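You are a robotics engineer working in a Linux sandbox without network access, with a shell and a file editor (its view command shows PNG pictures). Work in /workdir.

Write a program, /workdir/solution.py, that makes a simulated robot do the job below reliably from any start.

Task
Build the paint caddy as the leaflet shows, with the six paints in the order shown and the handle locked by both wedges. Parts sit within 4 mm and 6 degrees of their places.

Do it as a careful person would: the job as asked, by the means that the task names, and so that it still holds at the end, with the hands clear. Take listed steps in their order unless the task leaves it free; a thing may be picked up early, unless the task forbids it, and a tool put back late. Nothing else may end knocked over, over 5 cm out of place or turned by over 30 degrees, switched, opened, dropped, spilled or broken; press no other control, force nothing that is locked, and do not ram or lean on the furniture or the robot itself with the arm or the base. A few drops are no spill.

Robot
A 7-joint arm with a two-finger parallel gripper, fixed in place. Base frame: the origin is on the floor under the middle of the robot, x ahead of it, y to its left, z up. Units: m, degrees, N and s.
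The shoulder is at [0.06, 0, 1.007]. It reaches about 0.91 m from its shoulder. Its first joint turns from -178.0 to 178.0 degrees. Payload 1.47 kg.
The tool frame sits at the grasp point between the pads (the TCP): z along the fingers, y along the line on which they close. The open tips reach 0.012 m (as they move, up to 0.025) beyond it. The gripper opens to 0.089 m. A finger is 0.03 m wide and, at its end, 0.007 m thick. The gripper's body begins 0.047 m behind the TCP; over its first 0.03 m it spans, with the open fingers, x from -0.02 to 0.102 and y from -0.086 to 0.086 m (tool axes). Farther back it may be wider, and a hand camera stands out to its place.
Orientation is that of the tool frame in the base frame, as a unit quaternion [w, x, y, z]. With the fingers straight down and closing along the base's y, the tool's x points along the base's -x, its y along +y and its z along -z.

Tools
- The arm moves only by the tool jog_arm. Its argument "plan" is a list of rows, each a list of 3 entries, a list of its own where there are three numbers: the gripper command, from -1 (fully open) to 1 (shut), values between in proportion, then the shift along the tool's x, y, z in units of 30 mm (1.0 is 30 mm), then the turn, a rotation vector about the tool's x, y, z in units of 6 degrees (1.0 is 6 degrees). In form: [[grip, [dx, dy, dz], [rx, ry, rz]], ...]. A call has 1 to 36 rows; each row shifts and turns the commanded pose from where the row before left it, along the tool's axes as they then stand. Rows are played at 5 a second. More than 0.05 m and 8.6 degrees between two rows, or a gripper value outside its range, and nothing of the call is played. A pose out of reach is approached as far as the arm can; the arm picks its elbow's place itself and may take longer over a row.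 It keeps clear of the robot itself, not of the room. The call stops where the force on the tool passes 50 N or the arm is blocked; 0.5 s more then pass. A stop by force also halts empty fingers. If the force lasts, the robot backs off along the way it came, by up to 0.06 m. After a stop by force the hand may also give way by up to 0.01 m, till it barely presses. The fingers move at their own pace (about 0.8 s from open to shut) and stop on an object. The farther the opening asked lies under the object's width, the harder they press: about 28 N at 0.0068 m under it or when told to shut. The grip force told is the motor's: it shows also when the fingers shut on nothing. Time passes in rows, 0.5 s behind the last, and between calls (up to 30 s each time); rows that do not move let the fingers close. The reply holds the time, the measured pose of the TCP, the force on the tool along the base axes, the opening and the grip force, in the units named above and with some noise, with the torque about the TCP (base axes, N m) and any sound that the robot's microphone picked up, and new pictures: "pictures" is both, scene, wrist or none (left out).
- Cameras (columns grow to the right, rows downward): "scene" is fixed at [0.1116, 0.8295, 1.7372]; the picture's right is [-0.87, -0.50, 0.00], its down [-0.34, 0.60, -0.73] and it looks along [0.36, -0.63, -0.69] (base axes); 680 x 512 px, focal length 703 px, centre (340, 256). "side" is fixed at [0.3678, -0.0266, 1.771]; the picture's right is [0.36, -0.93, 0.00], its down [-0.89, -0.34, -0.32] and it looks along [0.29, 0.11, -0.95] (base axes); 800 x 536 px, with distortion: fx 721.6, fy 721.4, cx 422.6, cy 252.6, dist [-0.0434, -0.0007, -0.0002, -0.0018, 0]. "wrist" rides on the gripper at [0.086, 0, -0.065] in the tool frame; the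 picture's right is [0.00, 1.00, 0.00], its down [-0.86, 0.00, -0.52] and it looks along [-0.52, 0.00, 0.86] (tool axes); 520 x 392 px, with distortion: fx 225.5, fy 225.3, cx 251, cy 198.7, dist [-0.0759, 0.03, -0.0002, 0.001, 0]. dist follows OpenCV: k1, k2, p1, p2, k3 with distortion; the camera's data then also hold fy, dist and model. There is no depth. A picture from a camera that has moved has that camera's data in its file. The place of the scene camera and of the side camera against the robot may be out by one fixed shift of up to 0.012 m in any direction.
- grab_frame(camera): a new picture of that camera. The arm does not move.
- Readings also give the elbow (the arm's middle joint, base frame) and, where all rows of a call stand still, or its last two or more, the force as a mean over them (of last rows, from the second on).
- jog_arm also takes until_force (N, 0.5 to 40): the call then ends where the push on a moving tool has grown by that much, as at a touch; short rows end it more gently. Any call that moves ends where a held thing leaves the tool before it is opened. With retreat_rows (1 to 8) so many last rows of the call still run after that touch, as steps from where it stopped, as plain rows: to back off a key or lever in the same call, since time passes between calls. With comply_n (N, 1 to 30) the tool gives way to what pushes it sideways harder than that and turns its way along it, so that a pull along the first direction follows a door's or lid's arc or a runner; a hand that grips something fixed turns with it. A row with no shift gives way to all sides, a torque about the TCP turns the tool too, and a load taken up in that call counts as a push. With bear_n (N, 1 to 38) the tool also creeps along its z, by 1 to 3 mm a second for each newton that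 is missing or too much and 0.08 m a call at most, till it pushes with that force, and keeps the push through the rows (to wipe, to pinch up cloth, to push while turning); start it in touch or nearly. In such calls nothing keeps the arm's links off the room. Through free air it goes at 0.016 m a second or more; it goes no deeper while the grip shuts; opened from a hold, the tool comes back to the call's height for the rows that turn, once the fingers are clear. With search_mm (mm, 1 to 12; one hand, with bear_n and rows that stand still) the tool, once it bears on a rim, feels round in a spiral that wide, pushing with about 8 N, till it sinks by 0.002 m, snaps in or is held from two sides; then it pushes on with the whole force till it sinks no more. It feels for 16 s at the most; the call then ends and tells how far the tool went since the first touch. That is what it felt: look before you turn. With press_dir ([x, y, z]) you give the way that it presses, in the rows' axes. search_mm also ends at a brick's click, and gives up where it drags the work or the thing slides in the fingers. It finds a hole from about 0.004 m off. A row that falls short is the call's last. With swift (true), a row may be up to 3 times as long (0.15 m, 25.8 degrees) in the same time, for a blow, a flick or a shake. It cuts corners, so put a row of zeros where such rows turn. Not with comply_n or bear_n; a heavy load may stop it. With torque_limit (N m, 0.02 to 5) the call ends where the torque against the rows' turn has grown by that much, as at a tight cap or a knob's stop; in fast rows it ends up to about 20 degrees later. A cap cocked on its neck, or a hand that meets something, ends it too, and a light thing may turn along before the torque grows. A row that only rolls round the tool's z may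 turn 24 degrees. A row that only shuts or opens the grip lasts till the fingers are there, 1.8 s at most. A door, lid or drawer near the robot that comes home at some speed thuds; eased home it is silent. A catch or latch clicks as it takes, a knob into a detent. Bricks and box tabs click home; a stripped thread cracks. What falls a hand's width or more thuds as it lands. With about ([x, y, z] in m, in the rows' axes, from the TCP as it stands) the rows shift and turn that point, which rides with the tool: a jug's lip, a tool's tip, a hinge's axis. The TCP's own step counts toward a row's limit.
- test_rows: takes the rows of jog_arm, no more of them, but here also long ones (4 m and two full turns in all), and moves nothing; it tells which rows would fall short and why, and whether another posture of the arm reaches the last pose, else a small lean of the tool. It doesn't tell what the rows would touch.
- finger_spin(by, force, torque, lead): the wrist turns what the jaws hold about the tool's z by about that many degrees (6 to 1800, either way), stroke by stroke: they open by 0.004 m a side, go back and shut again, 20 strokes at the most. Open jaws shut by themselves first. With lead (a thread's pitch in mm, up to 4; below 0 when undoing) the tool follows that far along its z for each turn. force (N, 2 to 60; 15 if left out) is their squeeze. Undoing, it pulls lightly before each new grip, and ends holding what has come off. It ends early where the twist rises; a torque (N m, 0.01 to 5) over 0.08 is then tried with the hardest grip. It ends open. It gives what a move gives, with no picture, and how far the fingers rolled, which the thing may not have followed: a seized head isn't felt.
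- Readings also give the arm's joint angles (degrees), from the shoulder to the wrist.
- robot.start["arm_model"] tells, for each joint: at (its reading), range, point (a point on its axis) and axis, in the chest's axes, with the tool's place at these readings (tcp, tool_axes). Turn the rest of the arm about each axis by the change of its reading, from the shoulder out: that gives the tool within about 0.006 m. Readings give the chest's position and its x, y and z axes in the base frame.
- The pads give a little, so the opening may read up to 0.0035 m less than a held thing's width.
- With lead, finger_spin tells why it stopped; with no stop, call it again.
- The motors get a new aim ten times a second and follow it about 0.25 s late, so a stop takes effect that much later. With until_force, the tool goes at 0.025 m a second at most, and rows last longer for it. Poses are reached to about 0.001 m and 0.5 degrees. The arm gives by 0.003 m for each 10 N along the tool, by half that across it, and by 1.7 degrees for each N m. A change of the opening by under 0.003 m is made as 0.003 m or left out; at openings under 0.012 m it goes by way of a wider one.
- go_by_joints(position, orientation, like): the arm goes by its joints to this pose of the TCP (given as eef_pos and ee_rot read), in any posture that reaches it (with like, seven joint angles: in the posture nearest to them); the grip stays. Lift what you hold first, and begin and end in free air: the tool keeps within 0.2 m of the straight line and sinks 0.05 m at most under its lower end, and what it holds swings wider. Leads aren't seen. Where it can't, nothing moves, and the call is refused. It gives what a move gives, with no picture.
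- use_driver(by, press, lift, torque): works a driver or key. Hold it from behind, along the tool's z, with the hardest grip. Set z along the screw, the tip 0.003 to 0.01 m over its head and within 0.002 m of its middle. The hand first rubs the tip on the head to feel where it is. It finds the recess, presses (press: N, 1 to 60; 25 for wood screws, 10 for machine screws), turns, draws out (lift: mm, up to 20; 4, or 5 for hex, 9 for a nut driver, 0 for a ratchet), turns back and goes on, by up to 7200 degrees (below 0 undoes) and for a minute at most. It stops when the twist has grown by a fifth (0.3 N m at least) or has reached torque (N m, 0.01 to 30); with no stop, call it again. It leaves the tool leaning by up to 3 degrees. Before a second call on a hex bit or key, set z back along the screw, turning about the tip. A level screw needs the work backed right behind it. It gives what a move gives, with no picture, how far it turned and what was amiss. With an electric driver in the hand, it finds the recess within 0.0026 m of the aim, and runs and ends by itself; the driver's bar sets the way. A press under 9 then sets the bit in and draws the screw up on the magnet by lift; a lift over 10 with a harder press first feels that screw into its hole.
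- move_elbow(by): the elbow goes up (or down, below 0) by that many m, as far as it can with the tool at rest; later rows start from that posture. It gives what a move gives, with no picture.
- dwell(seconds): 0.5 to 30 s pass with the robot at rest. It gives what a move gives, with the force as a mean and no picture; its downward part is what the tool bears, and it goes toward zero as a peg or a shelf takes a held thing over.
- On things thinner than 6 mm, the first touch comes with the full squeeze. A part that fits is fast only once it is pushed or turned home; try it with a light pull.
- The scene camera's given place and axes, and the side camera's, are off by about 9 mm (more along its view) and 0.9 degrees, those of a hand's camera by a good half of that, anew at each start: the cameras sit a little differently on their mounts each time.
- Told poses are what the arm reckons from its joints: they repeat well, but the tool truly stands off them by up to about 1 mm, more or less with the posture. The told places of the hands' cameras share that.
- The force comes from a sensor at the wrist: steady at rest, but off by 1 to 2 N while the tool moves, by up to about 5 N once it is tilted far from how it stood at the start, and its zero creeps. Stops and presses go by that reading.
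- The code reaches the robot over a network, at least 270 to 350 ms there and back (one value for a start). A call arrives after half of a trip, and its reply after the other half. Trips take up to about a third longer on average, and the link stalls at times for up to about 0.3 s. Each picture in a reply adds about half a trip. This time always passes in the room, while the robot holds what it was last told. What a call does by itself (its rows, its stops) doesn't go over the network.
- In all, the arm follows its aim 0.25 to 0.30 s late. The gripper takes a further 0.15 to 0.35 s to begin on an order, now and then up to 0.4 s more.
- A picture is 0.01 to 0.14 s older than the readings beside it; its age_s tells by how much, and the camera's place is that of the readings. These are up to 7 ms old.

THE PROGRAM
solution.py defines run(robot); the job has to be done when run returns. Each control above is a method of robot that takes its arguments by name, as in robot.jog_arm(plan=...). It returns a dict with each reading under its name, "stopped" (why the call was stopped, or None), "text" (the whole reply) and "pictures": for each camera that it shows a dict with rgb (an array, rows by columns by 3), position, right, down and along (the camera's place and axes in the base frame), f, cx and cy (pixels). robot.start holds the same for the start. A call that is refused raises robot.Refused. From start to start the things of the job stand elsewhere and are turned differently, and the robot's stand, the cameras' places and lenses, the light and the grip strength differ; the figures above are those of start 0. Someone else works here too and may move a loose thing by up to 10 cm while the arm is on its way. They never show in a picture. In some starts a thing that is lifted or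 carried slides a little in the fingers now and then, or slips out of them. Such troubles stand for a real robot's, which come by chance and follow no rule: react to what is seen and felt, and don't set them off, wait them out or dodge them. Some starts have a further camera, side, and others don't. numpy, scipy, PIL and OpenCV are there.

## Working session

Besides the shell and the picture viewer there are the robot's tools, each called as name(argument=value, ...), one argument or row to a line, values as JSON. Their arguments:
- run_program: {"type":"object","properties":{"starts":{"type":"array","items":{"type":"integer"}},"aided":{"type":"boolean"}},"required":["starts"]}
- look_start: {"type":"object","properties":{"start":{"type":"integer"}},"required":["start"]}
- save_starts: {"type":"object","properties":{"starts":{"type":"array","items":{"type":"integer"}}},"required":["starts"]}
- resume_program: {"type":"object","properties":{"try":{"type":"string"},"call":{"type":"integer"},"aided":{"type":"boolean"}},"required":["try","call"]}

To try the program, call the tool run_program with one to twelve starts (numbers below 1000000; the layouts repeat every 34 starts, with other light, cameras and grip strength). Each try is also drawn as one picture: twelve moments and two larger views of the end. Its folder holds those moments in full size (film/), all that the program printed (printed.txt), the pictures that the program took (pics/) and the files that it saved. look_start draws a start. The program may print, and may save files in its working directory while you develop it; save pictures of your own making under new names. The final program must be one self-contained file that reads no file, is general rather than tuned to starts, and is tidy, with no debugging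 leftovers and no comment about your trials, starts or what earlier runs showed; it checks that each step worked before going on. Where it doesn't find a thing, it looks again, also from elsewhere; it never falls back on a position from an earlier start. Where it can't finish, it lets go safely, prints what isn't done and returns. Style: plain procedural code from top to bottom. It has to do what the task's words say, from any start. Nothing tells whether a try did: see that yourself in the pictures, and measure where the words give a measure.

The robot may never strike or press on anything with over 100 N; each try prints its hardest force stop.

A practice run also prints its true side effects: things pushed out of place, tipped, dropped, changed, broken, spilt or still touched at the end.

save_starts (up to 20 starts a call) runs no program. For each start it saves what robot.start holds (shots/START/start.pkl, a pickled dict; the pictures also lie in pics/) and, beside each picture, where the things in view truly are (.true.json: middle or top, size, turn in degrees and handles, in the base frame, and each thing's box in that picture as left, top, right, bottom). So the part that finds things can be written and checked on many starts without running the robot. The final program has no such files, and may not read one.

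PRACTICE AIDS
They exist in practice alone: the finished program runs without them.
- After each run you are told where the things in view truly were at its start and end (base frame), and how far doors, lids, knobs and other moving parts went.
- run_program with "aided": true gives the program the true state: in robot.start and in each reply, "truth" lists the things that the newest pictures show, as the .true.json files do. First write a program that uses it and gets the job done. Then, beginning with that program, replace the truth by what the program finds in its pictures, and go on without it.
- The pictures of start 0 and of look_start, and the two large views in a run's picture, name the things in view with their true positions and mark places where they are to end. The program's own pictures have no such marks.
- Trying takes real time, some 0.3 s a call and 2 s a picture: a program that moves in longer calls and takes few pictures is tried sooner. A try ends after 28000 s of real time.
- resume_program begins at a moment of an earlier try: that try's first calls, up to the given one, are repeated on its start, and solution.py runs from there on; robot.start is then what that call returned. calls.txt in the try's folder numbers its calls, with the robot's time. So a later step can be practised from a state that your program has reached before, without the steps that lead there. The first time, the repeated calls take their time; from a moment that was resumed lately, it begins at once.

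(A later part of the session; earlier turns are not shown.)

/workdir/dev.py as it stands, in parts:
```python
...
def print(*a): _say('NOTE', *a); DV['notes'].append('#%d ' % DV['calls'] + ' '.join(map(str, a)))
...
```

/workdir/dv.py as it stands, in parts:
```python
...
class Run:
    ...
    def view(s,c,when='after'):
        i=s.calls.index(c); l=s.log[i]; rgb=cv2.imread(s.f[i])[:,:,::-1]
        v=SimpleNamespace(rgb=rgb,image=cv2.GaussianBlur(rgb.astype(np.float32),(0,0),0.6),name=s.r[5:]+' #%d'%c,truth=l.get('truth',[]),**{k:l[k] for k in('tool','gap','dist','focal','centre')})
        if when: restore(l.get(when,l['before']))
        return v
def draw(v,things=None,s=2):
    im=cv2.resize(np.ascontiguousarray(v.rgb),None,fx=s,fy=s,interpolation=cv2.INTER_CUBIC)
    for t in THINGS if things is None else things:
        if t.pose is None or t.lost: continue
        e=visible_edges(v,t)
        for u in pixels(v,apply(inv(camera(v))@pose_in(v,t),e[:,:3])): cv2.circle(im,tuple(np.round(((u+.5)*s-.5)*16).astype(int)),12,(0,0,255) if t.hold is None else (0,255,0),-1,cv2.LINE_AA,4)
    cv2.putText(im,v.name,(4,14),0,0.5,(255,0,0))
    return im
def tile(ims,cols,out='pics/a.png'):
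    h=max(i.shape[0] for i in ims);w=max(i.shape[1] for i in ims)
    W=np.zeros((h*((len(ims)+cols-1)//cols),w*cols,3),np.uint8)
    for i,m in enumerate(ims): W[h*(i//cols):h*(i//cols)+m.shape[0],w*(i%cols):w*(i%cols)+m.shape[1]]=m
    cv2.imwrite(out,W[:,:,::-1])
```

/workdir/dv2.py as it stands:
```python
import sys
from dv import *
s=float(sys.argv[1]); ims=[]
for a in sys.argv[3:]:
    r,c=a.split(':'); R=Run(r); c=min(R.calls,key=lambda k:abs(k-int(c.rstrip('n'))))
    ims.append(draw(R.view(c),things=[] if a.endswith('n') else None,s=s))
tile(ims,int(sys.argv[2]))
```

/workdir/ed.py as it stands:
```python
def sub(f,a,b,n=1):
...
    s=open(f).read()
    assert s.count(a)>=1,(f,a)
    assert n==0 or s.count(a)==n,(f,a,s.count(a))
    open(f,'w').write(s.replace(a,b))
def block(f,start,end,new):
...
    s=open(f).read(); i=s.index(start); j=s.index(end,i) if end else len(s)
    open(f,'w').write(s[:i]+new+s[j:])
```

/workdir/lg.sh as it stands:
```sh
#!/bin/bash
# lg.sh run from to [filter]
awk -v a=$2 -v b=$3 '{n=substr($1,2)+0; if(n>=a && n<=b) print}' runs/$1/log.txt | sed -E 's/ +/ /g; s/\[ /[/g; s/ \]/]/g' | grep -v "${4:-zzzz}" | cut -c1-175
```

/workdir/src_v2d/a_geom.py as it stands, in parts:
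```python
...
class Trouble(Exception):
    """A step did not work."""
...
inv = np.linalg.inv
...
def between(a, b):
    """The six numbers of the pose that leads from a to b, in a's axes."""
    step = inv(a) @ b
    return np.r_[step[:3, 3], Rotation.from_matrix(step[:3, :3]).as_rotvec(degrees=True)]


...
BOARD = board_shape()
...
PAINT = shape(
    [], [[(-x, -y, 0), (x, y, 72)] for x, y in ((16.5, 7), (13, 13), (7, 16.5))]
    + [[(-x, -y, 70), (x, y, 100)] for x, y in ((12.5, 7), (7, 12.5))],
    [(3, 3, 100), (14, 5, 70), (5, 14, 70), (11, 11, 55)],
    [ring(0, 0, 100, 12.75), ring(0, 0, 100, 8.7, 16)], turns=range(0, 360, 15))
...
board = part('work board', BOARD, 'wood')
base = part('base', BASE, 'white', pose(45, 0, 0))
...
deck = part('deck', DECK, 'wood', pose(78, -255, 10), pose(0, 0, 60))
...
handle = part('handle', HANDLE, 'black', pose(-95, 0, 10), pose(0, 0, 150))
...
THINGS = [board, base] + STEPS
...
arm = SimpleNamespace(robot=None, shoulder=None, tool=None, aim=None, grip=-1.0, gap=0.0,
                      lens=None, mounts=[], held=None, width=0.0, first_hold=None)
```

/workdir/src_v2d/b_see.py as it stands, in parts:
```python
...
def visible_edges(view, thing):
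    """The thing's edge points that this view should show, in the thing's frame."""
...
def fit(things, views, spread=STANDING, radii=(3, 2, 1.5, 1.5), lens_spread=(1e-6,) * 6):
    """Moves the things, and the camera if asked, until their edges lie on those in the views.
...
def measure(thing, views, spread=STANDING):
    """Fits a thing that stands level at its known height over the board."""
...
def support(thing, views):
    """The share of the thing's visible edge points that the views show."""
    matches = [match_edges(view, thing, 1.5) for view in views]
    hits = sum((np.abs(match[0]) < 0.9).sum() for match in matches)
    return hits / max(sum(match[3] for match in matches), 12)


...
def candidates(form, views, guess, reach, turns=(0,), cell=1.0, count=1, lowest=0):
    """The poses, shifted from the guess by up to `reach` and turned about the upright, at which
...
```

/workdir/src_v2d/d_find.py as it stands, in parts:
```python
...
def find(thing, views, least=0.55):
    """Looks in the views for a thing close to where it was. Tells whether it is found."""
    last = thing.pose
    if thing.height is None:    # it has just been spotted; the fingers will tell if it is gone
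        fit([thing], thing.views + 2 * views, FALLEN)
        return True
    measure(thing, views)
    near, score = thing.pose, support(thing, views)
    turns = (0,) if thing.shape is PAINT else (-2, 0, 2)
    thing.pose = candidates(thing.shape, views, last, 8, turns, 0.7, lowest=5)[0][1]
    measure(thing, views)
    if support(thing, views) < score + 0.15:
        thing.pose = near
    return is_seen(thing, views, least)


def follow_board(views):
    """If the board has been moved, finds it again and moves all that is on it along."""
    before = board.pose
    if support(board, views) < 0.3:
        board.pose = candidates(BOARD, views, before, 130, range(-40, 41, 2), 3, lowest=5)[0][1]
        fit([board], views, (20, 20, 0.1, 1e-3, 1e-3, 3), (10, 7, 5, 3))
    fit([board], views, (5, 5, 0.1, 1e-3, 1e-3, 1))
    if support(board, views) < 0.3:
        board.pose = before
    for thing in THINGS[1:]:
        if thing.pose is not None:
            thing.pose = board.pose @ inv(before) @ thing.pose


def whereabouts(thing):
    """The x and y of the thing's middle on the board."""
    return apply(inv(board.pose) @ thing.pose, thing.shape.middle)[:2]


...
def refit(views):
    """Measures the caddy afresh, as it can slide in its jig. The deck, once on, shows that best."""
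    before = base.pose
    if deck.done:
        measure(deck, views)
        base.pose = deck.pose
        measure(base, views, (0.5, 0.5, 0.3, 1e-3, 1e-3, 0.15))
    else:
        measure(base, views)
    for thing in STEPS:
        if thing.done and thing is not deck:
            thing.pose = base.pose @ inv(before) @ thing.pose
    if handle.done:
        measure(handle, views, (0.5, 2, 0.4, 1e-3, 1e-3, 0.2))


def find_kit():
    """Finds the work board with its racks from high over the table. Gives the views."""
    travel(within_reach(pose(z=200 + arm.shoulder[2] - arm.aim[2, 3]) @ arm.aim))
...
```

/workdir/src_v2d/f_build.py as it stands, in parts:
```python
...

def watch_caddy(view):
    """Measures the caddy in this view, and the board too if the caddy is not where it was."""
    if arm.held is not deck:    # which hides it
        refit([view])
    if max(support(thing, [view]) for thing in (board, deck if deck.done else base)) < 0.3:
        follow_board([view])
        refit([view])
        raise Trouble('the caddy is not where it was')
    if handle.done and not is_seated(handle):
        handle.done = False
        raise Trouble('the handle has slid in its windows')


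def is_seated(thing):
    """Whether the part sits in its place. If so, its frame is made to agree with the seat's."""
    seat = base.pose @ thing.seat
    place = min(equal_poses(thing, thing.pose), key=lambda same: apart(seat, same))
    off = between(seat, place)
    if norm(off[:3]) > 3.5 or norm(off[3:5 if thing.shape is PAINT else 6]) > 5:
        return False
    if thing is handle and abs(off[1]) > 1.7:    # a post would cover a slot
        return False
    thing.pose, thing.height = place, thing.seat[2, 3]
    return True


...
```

```bash
cd /workdir && ./lg.sh 030_start25 560 612 'fit \(work\|base\|deck\)' | cut -c1-170 | head -40; echo; ./lg.sh 030_start21 180 215 'fit \(work\|base\|deck\)' | cut -c1-170 | head -30; echo;  ./lg.sh 030_start31 25 100 'fit \(work\|base\|deck\)' | cut -c1-170 | head -50
```

```text
#560 t1606 fit orange paint [-0.31 -0.1 0.08 0. -0. 0.] sup 0.88 [-149.89 -184.79 -0.02 0. 0. -0.]
#560 t1606 fit orange paint [0.37 -0.08 0.06 0. -0. 0.] sup 0.87 [-149.91 -184.77 -0.04 0. 0. -0.]
#562 t1609 shut 25.5 24.5 [0.6, 0.7, 0.0]
#562 t1609 ROUTE 0s 43 [-150 -185 26 0] [-119 -156 26 0] [-92 -126 26 0] [-92 -96 26 0] [-92 -66 26 0] [-92 -36 26 0] [-92 -9 34 0] [-62 0 92 0] [-32 0 92 0] [-23 0 92 0]
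#563 t1619 move ok [-85.85 -2.5 33.13 0.1 0. 0.13] err [0.16 -0.6 0.77 0.1 -0. -0.2] F [0.7, 0.9, -0.8] [-0.14, 0.1, -0.02]
#563 t1619 INJECT [-85.85 -2.5 33.13 0.1 0. 0.13]
#564 t1623 move ok [-68.16 -0.26 194.31 0.1 0.12 0.13] err [-0.24 -0.02 0.9 0.1 -0.11 -0.2] F [0.5, 0.9, 0.1] [-0.15, 0.06, -0.02]
#564 t1623 NOTE orange paint: injected drop
#564 t1623 --- step
#569 t1631 truth sealed orange paint [-127.86 -4.63 17.41] 7.0 90
#569 t1631 truth caddy handle [-155.86 0.36 16.41] -84.0 0
#579 t1651 SPOT orange paint True 8s sup 0.84
#579 t1651 SETTLED mid [-128.29 -4.4 18.13] rot [72.66 -67.44 77.42] slant 89 height None
#579 t1651 SPOT handle True 10s sup 0.89
#579 t1651 fit handle [0. -0. -0.52 0. -0. 0.03] sup 0.89 [-155.93 -0.21 9.56 -0. 0. 5.87]
#579 t1651 fit handle [-0.04 0.04 -0.18 0. -0. 0.] sup 0.89 [-155.98 -0.17 9.39 0. 0. 5.87]
#579 t1651 SETTLED mid [-155.98 -0.17 15.39] rot [0. 0. 5.87] slant 0 height 10.0
#579 t1651 --- step
#579 t1651 DRAG orange paint
#581 t1682 shut 0.0 19.9 [0.2, 1.1, 0.2]
#583 t1688 move STOP [-127.42 -4.78 59.17 -0.02 0.24 29.93] err [0.55 0.77 0. 0.06 -0.22 0.09] F [0.3, 1.0, 0.7] [-0.14, 0.06, -0.01]
#584 t1692 move ok [-107.92 8.02 59.47 -0.02 0.24 29.93] err [-0.16 -0.56 -0.3 0.06 -0.22 0.09] F [0.3, 1.1, 0.4] [-0.17, 0.06, -0.02]
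#585 t1695 NOTE orange paint: there is no room to take it
#585 t1695 --- step
#600 t1724 SPOT orange paint True 8s sup 0.83
#600 t1724 SETTLED mid [-128.43 -4.19 18.11] rot [73.58 -66.71 75.87] slant 90 height None
#600 t1724 --- step
#600 t1724 DRAG orange paint
#602 t1743 shut 0.0 18.9 [0.4, 1.4, 0.2]
#604 t1749 move STOP [-127.57 -4.48 59.35 -0.25 0.12 0.2] err [0.86 0.3 0.08 -0.23 -0.11 -0.11] F [0.4, 1.0, 0.5] [-0.15, 0.06, -0.02]
#605 t1752 move ok [-103.97 -5.04 59.65 -0.25 0.23 0.2] err [0.46 0.9 -0.22 -0.23 -0.23 -0.11] F [0.6, 1.1, -0.1] [-0.17, 0.09, -0.02]
#606 t1755 NOTE orange paint: there is no room to take it
#606 t1755 --- step

#180 t472 move ok [-150.86 -324.31 103.15 0.13 -0. -90.03] err [0.35 0.44 0.51 0.08 -0.08 -0.04] F [-0.2, -0.4, -0.2] [0.07, -0.03, 0.0]
#181 t473 fit green paint [0.08 -0. 0.16 -0. -0. 0.] sup 0.82 [-150.33 -323.96 -0.17 0. -0. -0.07]
#181 t473 fit green paint [0.08 -0.7 0.16 -0. -0. 0.] sup 0.82 [-150.34 -323.96 -0.18 0. -0. -0.07]
#183 t476 shut 25.2 28.0 [-0.1, -0.9, 0.4]
#183 t476 ROUTE 0s 111 [-150 -325 26 0] [-78 -371 26 0] [-30 -317 26 0] [-30 -239 26 0] [-29 -161 26 0] [-98 -104 26 0] [-98 -29 26 0] [-89 49 34 0] [-11 55 92 0] [25 55 
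#184 t485 move ok [-32.92 -299.9 24.51 -2.11 -3.49 -0.35] err [0.23 0.22 1.19 -0.06 0.17 0.28] F [0.0, -0.4, -0.7] [0.06, 0.01, 0.01]
#184 t485 INJECT [-32.92 -299.9 24.51 -2.11 -3.49 -0.35]
#185 t487 move ok [-37.27 -278.22 128.46 0.64 -3.18 -90.25] err [-0.25 0.14 0.71 -0.08 0.38 0.19] F [-0.1, -0.3, 0.0] [0.05, -0.02, 0.0]
#185 t487 NOTE green paint: injected drop
#185 t487 --- step
#190 t498 truth sealed green paint [-55. -293.79 17.66] -98.0 90
#200 t517 SPOT green paint True 14s sup 0.86
#200 t517 SETTLED mid [-56.22 -294.15 17.83] rot [123.97 -9.66 123.03] slant 90 height None
#200 t517 --- step
#200 t517 DRAG green paint
#200 t517 NOTE green paint: there is no room to take it
#200 t517 --- step
#213 t553 SPOT green paint True 21s sup 0.89
#213 t553 SETTLED mid [-56.07 -294.48 17.52] rot [119.41 -0.99 120.15] slant 89 height None
#213 t553 --- step
#213 t553 DRAG green paint
#213 t553 NOTE green paint: there is no room to take it
#213 t553 --- step

#25 t67 fit front side [0.12 -0. -0.08 -0. -0. -0.07] sup 0.88 [-44.79 254.99 -0.17 -0. 0. -0.12]
#25 t67 fit front side [0. 0.07 -0.01 -0. -0. -0.] sup 0.88 [-44.79 255.06 -0.19 -0. 0. -0.12]
#25 t67 fit front side [0.12 -0. 0.09 -0. -0. -0.07] sup 0.90 [-44.79 255.69 0. -0. 0. -0.12]
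#25 t67 fit front side [-0. -0.26 0.09 -0. -0. -0.] sup 0.90 [-44.79 255.43 0.09 -0. 0. -0.12]
#27 t73 move ok [-44.66 255.04 42.42 -0.13 0.13 89.83] err [-0.02 0.13 1.39 -0. -0.16 0.04] F [-0.1, -0.5, 0.3] [0.07, -0.01, 0.0]
#28 t74 fit front side [-0.3 -0. 0.08 -0. -0. 0.01] sup 0.83 [-45.09 255.06 -0.02 -0. 0. -0.11]
#28 t74 fit front side [-0. 0.02 0.08 0. 0. 0.02] sup 0.92 [-45.09 255.58 0.06 -0. 0. -0.1]
#28 t74 fit front side [-0.29 -0. 0.07 -0. -0. 0.02] sup 0.78 [-45.09 256.46 -0.02 -0. 0. -0.1]
#28 t74 fit front side [-0.01 0.1 0.08 0. 0. 0.] sup 0.92 [-45.09 255.56 0.05 -0. 0. -0.1]
#30 t77 shut 5.9 27.0 [-0.3, -0.2, 0.3]
#30 t77 ROUTE 0s 48 [-45 256 31 0] [-77 222 19 0] [-89 186 19 0] [-95 150 19 0] [-95 114 19 0] [-95 78 19 0] [-89 42 19 0] [-77 6 27 0] [-47 0 79 0]
#32 t90 move ok [-85.67 29.68 18.57 -0. -0. -0.17] err [-0.32 0.32 0.37 -0. -0. 0.17] F [-0.5, 0.1, -0.2] [-0.02, -0.08, 0.0]
#32 t90 INJECT [-85.67 29.68 18.57 -0. -0. -0.17]
#33 t92 move ok [-82.68 11.45 61.73 -0.13 0.13 89.83] err [-0.22 0.32 0.37 -0. -0. 0.17] F [-0.3, -0.1, 0.5] [0.01, -0.03, 0.0]
#33 t92 NOTE front side: injected drop
#33 t92 --- step
#38 t102 truth caddy side [-85.97 27.05 25.73] -90.0 0
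#48 t121 SPOT front side True 34s sup 0.92
#48 t121 fit front side [0.38 -0. 0.33 -0. 0. -0.] sup 0.90 [-85.63 26.88 0.35 -0. 0. 0.01]
#48 t121 fit front side [0. 0.06 0.07 -0. 0. -0.] sup 0.89 [-85.63 26.94 0.42 -0. 0. 0.01]
#48 t121 SETTLED mid [-85.63 26.94 25.52] rot [-0. 0. 0.01] slant 0 height 0.20685632397826914
#48 t121 --- step
#48 t121 TAKE front side tool [0. 0. 44. 127.28 127.28 0.] w 6 26 slack 0.0 att [-0. 0. 90.]
#52 t140 fit front side [0.26 -0. -0.06 -0. -0. 0.01] sup 0.98 [-85.37 26.94 -0.05 -0. 0. 0.02]
#52 t140 fit front side [-0. 0.07 -0.01 -0. -0. 0.] sup 0.98 [-85.37 27.01 -0.06 -0. 0. 0.02]
#52 t140 fit front side [0.26 -0. 0.11 0. -0. 0.01] sup 0.94 [-85.37 27.64 0.13 0. 0. 0.02]
#52 t140 fit front side [0. -0.31 0.02 -0. -0. -0.] sup 0.95 [-85.37 27.33 0.15 0. 0. 0.02]
#54 t146 move ok [-85.74 27.4 43.6 -0.13 -0.01 89.85] err [0.39 -0.38 0.34 -0.09 -0.08 0.17] F [-0.4, 0.0, 0.2] [-0.01, -0.07, 0.0]
#55 t147 fit front side [-0.28 -0. 0.05 -0. -0. -0.02] sup 0.96 [-85.65 27.01 0.06 -0. 0. -0.]
#55 t147 fit front side [-0. 0.07 0.06 0. -0. -0.] sup 0.96 [-85.65 27.08 0.12 0. 0. -0.]
#55 t147 fit front side [0.41 -0. 0.04 -0. -0. -0.04] sup 0.87 [-85.66 28.41 0.05 -0. 0. -0.02]
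#55 t147 fit front side [0.01 0.16 0.06 0. -0. 0.01] sup 0.96 [-85.65 27.07 0.11 -0. 0. -0.01]
#57 t150 shut 5.9 27.5 [-0.5, -0.1, 0.2]
#57 t150 ROUTE 0s 10 [-86 27 19 0] [-86 24 19 0] [-86 18 19 0] [-83 12 19 0] [-77 6 27 0] [-71 0 27 0] [-65 0 79 0] [-59 0 79 0] [-53 0 79 0] [-47 0 79 0] [-47 0 79 0]
#58 t155 STOPPED stopped in row 13: the held thing left the tool; the commanded pose is now the measured one [20.4, 12.3, -1.4, 120.5, 0.3, 47.5, -71.1]
#58 t155 NOTE front side: it slipped out of the fingers
#58 t155 --- step
#63 t166 truth caddy side [-93.74 -0. 3.6] -90.0 90
#73 t185 SPOT front side True 19s sup 0.95
#73 t185 SETTLED mid [-94.46 0.16 4.26] rot [0.15 -92.95 0.3] slant 93 height None
#73 t185 --- step
#73 t185 DRAG front side
#75 t204 shut 0.0 22.3 [0.0, 0.4, -0.3]
#77 t211 move STOP [-94.44 0.72 30.78 0.17 -0.18 179.77] err [-0.02 0.57 0.04 -0.11 0.11 0.23] F [-0.3, 0.4, -0.3] [-0.06, -0.04, 0.0]
#78 t212 move ok [-100.34 0.02 30.78 0.17 -0.18 179.77] err [-0.12 -0.13 0.04 -0.11 0.11 0.23] F [0.1, 0.1, -0.2] [-0.01, 0.02, 0.01]
#79 t215 NOTE front side: there is no room to take it
#79 t215 --- step
#94 t246 SPOT front side True 10s sup 0.86
#94 t246 SETTLED mid [-94.6 0.22 3.63] rot [0.03 -90.38 0.29] slant 90 height None
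#94 t246 --- step
```

```bash
cd /workdir && python dv2.py 1 3 030_start25:573 030_start25:577 030_start21:194 030_start21:196 030_start31:66 030_start31:70 2>&1 | tail -3
```

```text
(no output)
```

View /workdir/pics/a.png

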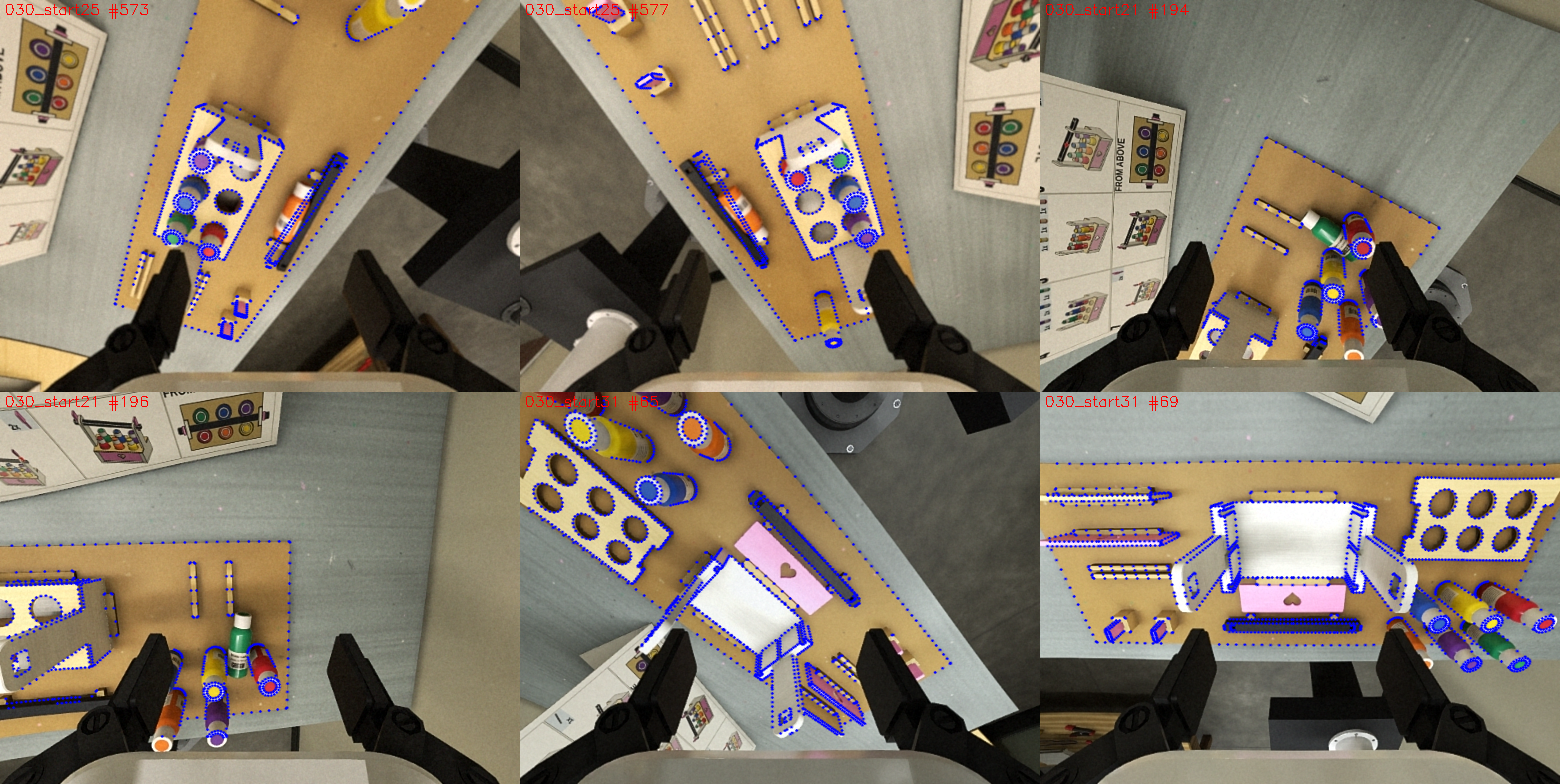

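```bash
cd /workdir && cat dv.py | head -60; cat ed.py; cat t10.py
```

```text
import pickle,sys,glob,time
exec(''.join(open(f).read() for f in sorted(glob.glob('src/*.py'))))
np.set_printoptions(precision=2,suppress=True,linewidth=170)
def restore(b):
    s=pickle.loads(b)
    if 'arm' in s: vars(arm).update(s['arm'])
    else: arm.lens=s['lens']; arm.aim=arm.tool=s['aim']; arm.shoulder=np.array([60,0,1007.]); arm.gap=30
    arm.held=None
    for t in THINGS:
        vars(t).update({k:v for k,v in s['things'][t.name].items() if k not in('seat','rack')})
        if t.hold is not None: arm.held=t
class Run:
    def __init__(s,r):
        s.r='runs/'+r; s.log=pickle.load(open(s.r+'/log.pkl','rb')); s.f=sorted(glob.glob(s.r+'/pics/*wrist.png'),key=lambda f:int(f.split('/')[-1].split('_')[0]))
        s.f=s.f[-len(s.log):]; s.calls=[l['call'] for l in s.log]
    def view(s,c,when='after'):
        i=s.calls.index(c); l=s.log[i]; rgb=cv2.imread(s.f[i])[:,:,::-1]
        v=SimpleNamespace(rgb=rgb,image=cv2.GaussianBlur(rgb.astype(np.float32),(0,0),0.6),name=s.r[5:]+' #%d'%c,truth=l.get('truth',[]),**{k:l[k] for k in('tool','gap','dist','focal','centre')})
        if when: restore(l.get(when,l['before']))
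        return v
def draw(v,things=None,s=2):
    im=cv2.resize(np.ascontiguousarray(v.rgb),None,fx=s,fy=s,interpolation=cv2.INTER_CUBIC)
    for t in THINGS if things is None else things:
        if t.pose is None or t.lost: continue
        e=visible_edges(v,t)
        for u in pixels(v,apply(inv(camera(v))@pose_in(v,t),e[:,:3])): cv2.circle(im,tuple(np.round(((u+.5)*s-.5)*16).astype(int)),12,(0,0,255) if t.hold is None else (0,255,0),-1,cv2.LINE_AA,4)
    cv2.putText(im,v.name,(4,14),0,0.5,(255,0,0))
    return im
def tile(ims,cols,out='pics/a.png'):
    h=max(i.shape[0] for i in ims);w=max(i.shape[1] for i in ims)
    W=np.zeros((h*((len(ims)+cols-1)//cols),w*cols,3),np.uint8)
    for i,m in enumerate(ims): W[h*(i//cols):h*(i//cols)+m.shape[0],w*(i%cols):w*(i%cols)+m.shape[1]]=m
    cv2.imwrite(out,W[:,:,::-1])
def sub(f,a,b,n=1):
    f='src/'+f if not f.startswith(('dev','src')) else f
    s=open(f).read()
    assert s.count(a)>=1,(f,a)
    assert n==0 or s.count(a)==n,(f,a,s.count(a))
    open(f,'w').write(s.replace(a,b))
def block(f,start,end,new):
    f='src/'+f if not f.startswith(('dev','src')) else f
    s=open(f).read(); i=s.index(start); j=s.index(end,i) if end else len(s)
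    open(f,'w').write(s[:i]+new+s[j:])
from dv import *
import sys
# t10 run call name : plan the stand-up from a saved state
restore(open(f'runs/{sys.argv[1]}/state_{sys.argv[2]}.pkl','rb').read())
t=[t for t in THINGS if t.name.startswith(sys.argv[3])][0]
class Done(Exception): pass
def take(thing,w): print('TAKE',between(np.eye(4),w.tool),w.width,w.opening,attitude(thing.pose@w.slack@w.tool))
def move(*a,**k): print("MOVE",between(base.pose,a[0])[:3])
def come_down(t,g): print("DOWN",between(base.pose,t)[:3],attitude(t)); arm.aim=t
def put_at(t,p): print('PUT',between(base.pose,p))
t0=time.time()
exec(open('src/e_take.py').read()[open('src/e_take.py').read().index('def stand_up'):])
try: stand_up(t)
except Trouble as e: print(e)
print(time.time()-t0)
```

```bash
cd /workdir && cat > t24.py <<'E'
from dv import *
for r in sys.argv[1:]:
    R=Run(r); out=[]
    for c in R.calls[10:]:
        v=R.view(c,'before')
        if arm.held is None: continue
        n=len(visible_edges(v,board))
        out.append((c,arm.held.name[:2],round(support(board,[v]),2),n,round(support(deck if deck.done else base,[v]),2)))
    s=np.array([o[2] for o in out]); s2=np.array([o[4] for o in out])
    print(r,len(s),'board',np.percentile(s,[0,10,50,90]),'caddy',np.percentile(s2,[0,10,50,90]),[o for o in out if o[2]<0.4][:8])
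E
python t24.py 030_start3 030_start16 030_start14 030_start27 030_start8 030_start12 030_start22 030_start28
```

```text
030_start3 42 board [0.1  0.19 0.91 0.98] caddy [0.   0.06 0.81 0.93] [(449, 'ri', np.float64(0.24), 162, np.float64(0.0)), (469, 'ri', np.float64(0.34), 224, np.float64(0.21)), (472, 'ri', np.float64(0.36), 182, np.float64(0.35)), (475, 'ri', np.float64(0.31), 182, np.float64(0.36)), (490, 'ha', np.float64(0.15), 71, np.float64(0.11)), (492, 'ha', np.float64(0.21), 71, np.float64(0.89)), (494, 'ha', np.float64(0.13), 71, np.float64(0.9)), (496, 'ha', np.float64(0.15), 71, np.float64(0.95))]
030_start16 38 board [0.82 0.86 0.93 0.97] caddy [0.   0.73 0.87 0.93] []
030_start14 29 board [0.43 0.77 0.93 0.97] caddy [0.   0.7  0.85 0.93] []
030_start27 38 board [0.55 0.89 0.93 0.98] caddy [0.25 0.48 0.85 0.96] []
030_start8 29 board [0.78 0.82 0.91 0.97] caddy [0.   0.65 0.84 0.92] []
030_start12 33 board [0.82 0.87 0.95 0.99] caddy [0.   0.51 0.85 0.94] []
030_start22 35 board [0.81 0.89 0.95 0.99] caddy [0.   0.74 0.88 0.94] []
030_start28 42 board [0.79 0.86 0.94 0.98] caddy [0.   0.74 0.86 0.94] []
```

```bash
cd /workdir && cat > t25.py <<'E'
from dv import *
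R=Run(sys.argv[1])
for c in map(int,sys.argv[2:]):
    v=R.view(c,'before'); b=board.pose; s0=support(board,[v])
    follow_board([v]); print(c,'%.2f -> %.2f'%(s0,support(board,[v])),between(b,board.pose),[ (t['centre'],t['yaw']) for t in v.truth if 'board' in t['name']])
    b=base.pose; refit([v]); print('    refit',between(b,base.pose),'%.2f'%support(deck,[v]), between(base.pose,handle.pose),'%.2f'%support(handle,[v]))
E
python t25.py 030_start3 435 439 442 449 460 463 469 472 483 486 490
```

```text
435 0.95 -> 0.94 [-0.01 -0.11  0.02  0.   -0.    0.03] [([0.597, 0.06, 0.757], -90.0)]
    refit [ 0.34 -0.29 -0.04 -0.    0.    0.01] 0.80 [ -0.22   0.85 150.05   0.    -0.     0.13] 0.83
439 0.62 -> 0.90 [-0.66 -1.34  0.06 -0.   -0.    0.26] [([0.597, 0.06, 0.757], -90.0)]
    refit [ 0.45  0.52 -0.13  0.    0.   -0.36] 0.86 [ -0.22   1.08 150.17   0.     0.    -0.05] 0.00
442 0.79 -> 0.90 [-0.49 -0.81  0.06 -0.   -0.    0.21] [([0.597, 0.06, 0.757], -90.0)]
    refit [ 0.14  0.36 -0.02  0.    0.   -0.23] 0.71 [ -0.22   1.08 150.06   0.     0.    -0.05] 0.00
449 0.24 -> 0.73 [ 2.72  1.82  0.34  0.   -0.    0.1 ] [([0.597, 0.06, 0.757], -90.0)]
    refit [ 0.69 -0.25  0.05  0.    0.    0.02] 0.00 [ -0.22   1.08 150.     0.    -0.    -0.05] 0.00
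460 0.12 -> 0.98 [-2.59 -1.28 -0.07 -0.   -0.   -0.05] [([0.597, 0.06, 0.757], -90.0)]
    refit [ 0.29 -0.03  0.02  0.    0.   -0.03] 0.61 [ -0.22   1.08 150.02   0.     0.    -0.05] 0.00
463 0.05 -> 0.91 [-2.46 -1.32 -0.13 -0.   -0.   -0.02] [([0.597, 0.06, 0.757], -90.0)]
    refit [ 0.61 -0.24  0.05  0.    0.    0.03] 0.00 [ -0.22   1.08 150.     0.     0.    -0.05] 0.00
469 0.34 -> 0.94 [-2.99 -1.86 -0.07 -0.   -0.   -0.13] [([0.597, 0.06, 0.757], -90.0)]
    refit [ 0.6  -0.13 -0.11  0.    0.    0.18] 0.92 [ -1.4    1.3  150.24   0.     0.    -0.27] 0.70
472 0.36 -> 0.93 [-2.86 -1.71 -0.05  0.   -0.   -0.14] [([0.597, 0.06, 0.757], -90.0)]
    refit [-1.93  2.71 -0.01 -0.    0.   -0.58] 0.88 [  1.91  15.94 149.95   0.     0.     0.22] 0.10
483 0.24 -> 0.42 [ -3.09 -60.8   -0.06  -0.    -0.    -0.16] [([0.597, 0.06, 0.757], -90.0)]
    refit [-1.13  0.36  0.06  0.    0.   -0.7 ] 0.58 [  1.04  18.28 149.88  -0.     0.     0.34] 0.11
486 0.15 -> 0.52 [-2.66 66.01 -0.06  0.   -0.   -0.15] [([0.597, 0.06, 0.757], -90.0)]
    refit [-1.01 -1.06  0.02  0.    0.   -0.58] 0.54 [ -3.49  29.29 150.15  -0.     0.    -0.2 ] 0.02
490 0.15 -> 0.15 [-0.  0.  0.  0.  0. -0.] [([0.597, 0.06, 0.757], -90.0)]
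    refit [-3.81 -0.1   0.01  0.    0.   -0.85] 0.94 [ -0.77  28.36 150.27  -0.     0.     0.12] 0.45
```

```bash
cd /workdir && cat > e1.py <<'E'
from ed import *
block('d_find.py','def follow_board(views):','def whereabouts','''def follow_board(views):
    """If the board has been moved, finds it again and moves all that is on it along."""
    before = board.pose
    fit([board], views, (5, 5, 0.1, 1e-3, 1e-3, 1), (6, 4, 3, 2, 1.5))
    if support(board, views) < 0.5:
        board.pose = candidates(BOARD, views, before, 130, range(-40, 41, 2), 3, lowest=5)[0][1]
        fit([board], views, (20, 20, 0.1, 1e-3, 1e-3, 3), (10, 7, 5, 3, 2, 1.5))
        if support(board, views) < 0.65:
            board.pose = before
    for thing in THINGS[1:]:
        if thing.pose is not None:
            thing.pose = board.pose @ inv(before) @ thing.pose


''')
sub('d_find.py','''    turns = (0,) if thing.shape is PAINT else (-2, 0, 2)
    thing.pose = candidates(thing.shape, views, last, 8, turns, 0.7, lowest=5)[0][1]
    measure(thing, views)
    if support(thing, views) < score + 0.15:
        thing.pose = near
''','''    if score < 0.8:
        turns = (0,) if thing.shape is PAINT else (-2, 0, 2)
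        thing.pose = candidates(thing.shape, views, last, 8, turns, 0.7, lowest=5)[0][1]
        measure(thing, views)
        if support(thing, views) < max(score + 0.15, 0.5):
            thing.pose = near
''')
sub('d_find.py','''        measure(deck, views)
        base.pose = deck.pose
        measure(base, views, (0.5, 0.5, 0.3, 1e-3, 1e-3, 0.15))
    else:
        measure(base, views)
''','''        find(deck, views)
        base.pose = deck.pose
        measure(base, views, (0.5, 0.5, 0.3, 1e-3, 1e-3, 0.15))
    else:
        find(base, views)
''')
sub('d_find.py','''    if handle.done:
        measure(handle, views, (0.5, 2, 0.4, 1e-3, 1e-3, 0.2))
''','''    if handle.done:
        carried = handle.pose
        measure(handle, views, (0.5, 2, 0.4, 1e-3, 1e-3, 0.2))
        if support(handle, views) < 0.45:
            handle.pose = carried
''')
block('f_build.py','def watch_caddy(view):','def is_seated','''def watch_caddy(view):
    """Measures the caddy in this view, and first the board if that is not where it was."""
    if support(board, [view]) < 0.6:
        follow_board([view])
    if arm.held is not deck:    # which hides it
        refit([view])
    if max(support(thing, [view]) for thing in (board, deck if deck.done else base)) < 0.3:
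        raise Trouble('the caddy is not where it was')
    if handle.done and not is_seated(handle):
        handle.done = False
        raise Trouble('the handle has slid in its windows')


''')
E
PYTHONPATH=. python e1.py && python t25.py 030_start3 435 439 442 449 460 463 469 472 483 486 490
```

```text
435 0.95 -> 0.94 [-0.01 -0.11  0.02  0.   -0.    0.03] [([0.597, 0.06, 0.757], -90.0)]
    refit [ 0.34 -0.3  -0.04 -0.    0.    0.01] 0.81 [ -0.23   0.85 150.05   0.    -0.     0.13] 0.83
439 0.62 -> 0.91 [-0.64 -1.31  0.05 -0.   -0.    0.26] [([0.597, 0.06, 0.757], -90.0)]
    refit [ 0.43  0.49 -0.13  0.    0.   -0.37] 0.88 [ -0.22   1.08 150.91   0.     0.    -0.05] 0.00
442 0.79 -> 0.90 [-0.49 -0.81  0.06 -0.   -0.    0.21] [([0.597, 0.06, 0.757], -90.0)]
    refit [ 0.14  0.36 -0.02  0.    0.   -0.23] 0.72 [ -0.22   1.08 150.91   0.     0.    -0.05] 0.00
449 0.24 -> 0.69 [ 2.64  2.13  0.08  0.   -0.    0.02] [([0.597, 0.06, 0.757], -90.0)]
    refit [ 0.69 -0.25  0.05  0.    0.    0.02] 0.00 [ -0.22   1.08 150.91   0.     0.    -0.05] 0.00
460 0.12 -> 0.97 [-2.56 -1.28 -0.03 -0.   -0.   -0.05] [([0.597, 0.06, 0.757], -90.0)]
    refit [ 0.27  0.01  0.02  0.    0.   -0.03] 0.61 [ -0.22   1.08 150.91   0.     0.    -0.05] 0.00
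463 0.05 -> 0.89 [-2.38 -1.33 -0.06 -0.   -0.   -0.01] [([0.597, 0.06, 0.757], -90.0)]
    refit [ 0.62 -0.24  0.05  0.    0.    0.03] 0.00 [ -0.22   1.08 150.91   0.     0.    -0.05] 0.00
469 0.34 -> 0.95 [-3.06 -1.85 -0.07 -0.   -0.   -0.14] [([0.597, 0.06, 0.757], -90.0)]
    refit [ 0.69 -0.13 -0.09  0.   -0.    0.2 ] 0.92 [ -1.42   1.31 150.23   0.     0.    -0.28] 0.70
472 0.36 -> 0.94 [-3.14 -1.76 -0.06 -0.   -0.   -0.1 ] [([0.597, 0.06, 0.757], -90.0)]
    refit [-1.65  2.73 -0.01 -0.    0.   -0.61] 0.88 [  1.62  15.92 149.95   0.     0.     0.25] 0.10
483 0.24 -> 0.91 [-2.94 -1.91 -0.04 -0.   -0.   -0.12] [([0.597, 0.06, 0.757], -90.0)]
    refit [-1.48  2.38 -0.07 -0.    0.   -0.57] 0.93 [  1.46  16.26 150.01   0.     0.     0.21] 0.13
486 0.15 -> 0.97 [-2.89 -1.58 -0.03 -0.   -0.   -0.11] [([0.597, 0.06, 0.757], -90.0)]
    refit [-1.18  1.79  0.1   0.    0.   -0.71] 0.84 [ -3.36  26.44 150.07  -0.    -0.    -0.06] 0.02
490 0.15 -> 0.96 [-2.34 -1.84 -0.04 -0.   -0.   -0.18] [([0.597, 0.06, 0.757], -90.0)]
    refit [-1.44  1.87  0.07  0.    0.   -0.67] 0.95 [ -3.03  26.36 150.21  -0.     0.    -0.05] 0.45
```

```bash
cd /workdir && cat > t26.py <<'E'
from dv import *
R=Run('030_start3')
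v=R.view(449,'before'); a=draw(v,s=1.5)
l=arm.lens
fit([board],[v],(1e-3,)*6,(6,4,3,2,1.5),(3,3,3,1,1,1)); print(between(l,arm.lens),support(board,[v]))
b=draw(v,s=1.5)
tile([a,b],2)
E
python t26.py
```

```text
[ 0.59 -1.27  0.5  -0.03  0.07  0.23] 0.9814814814814815
```

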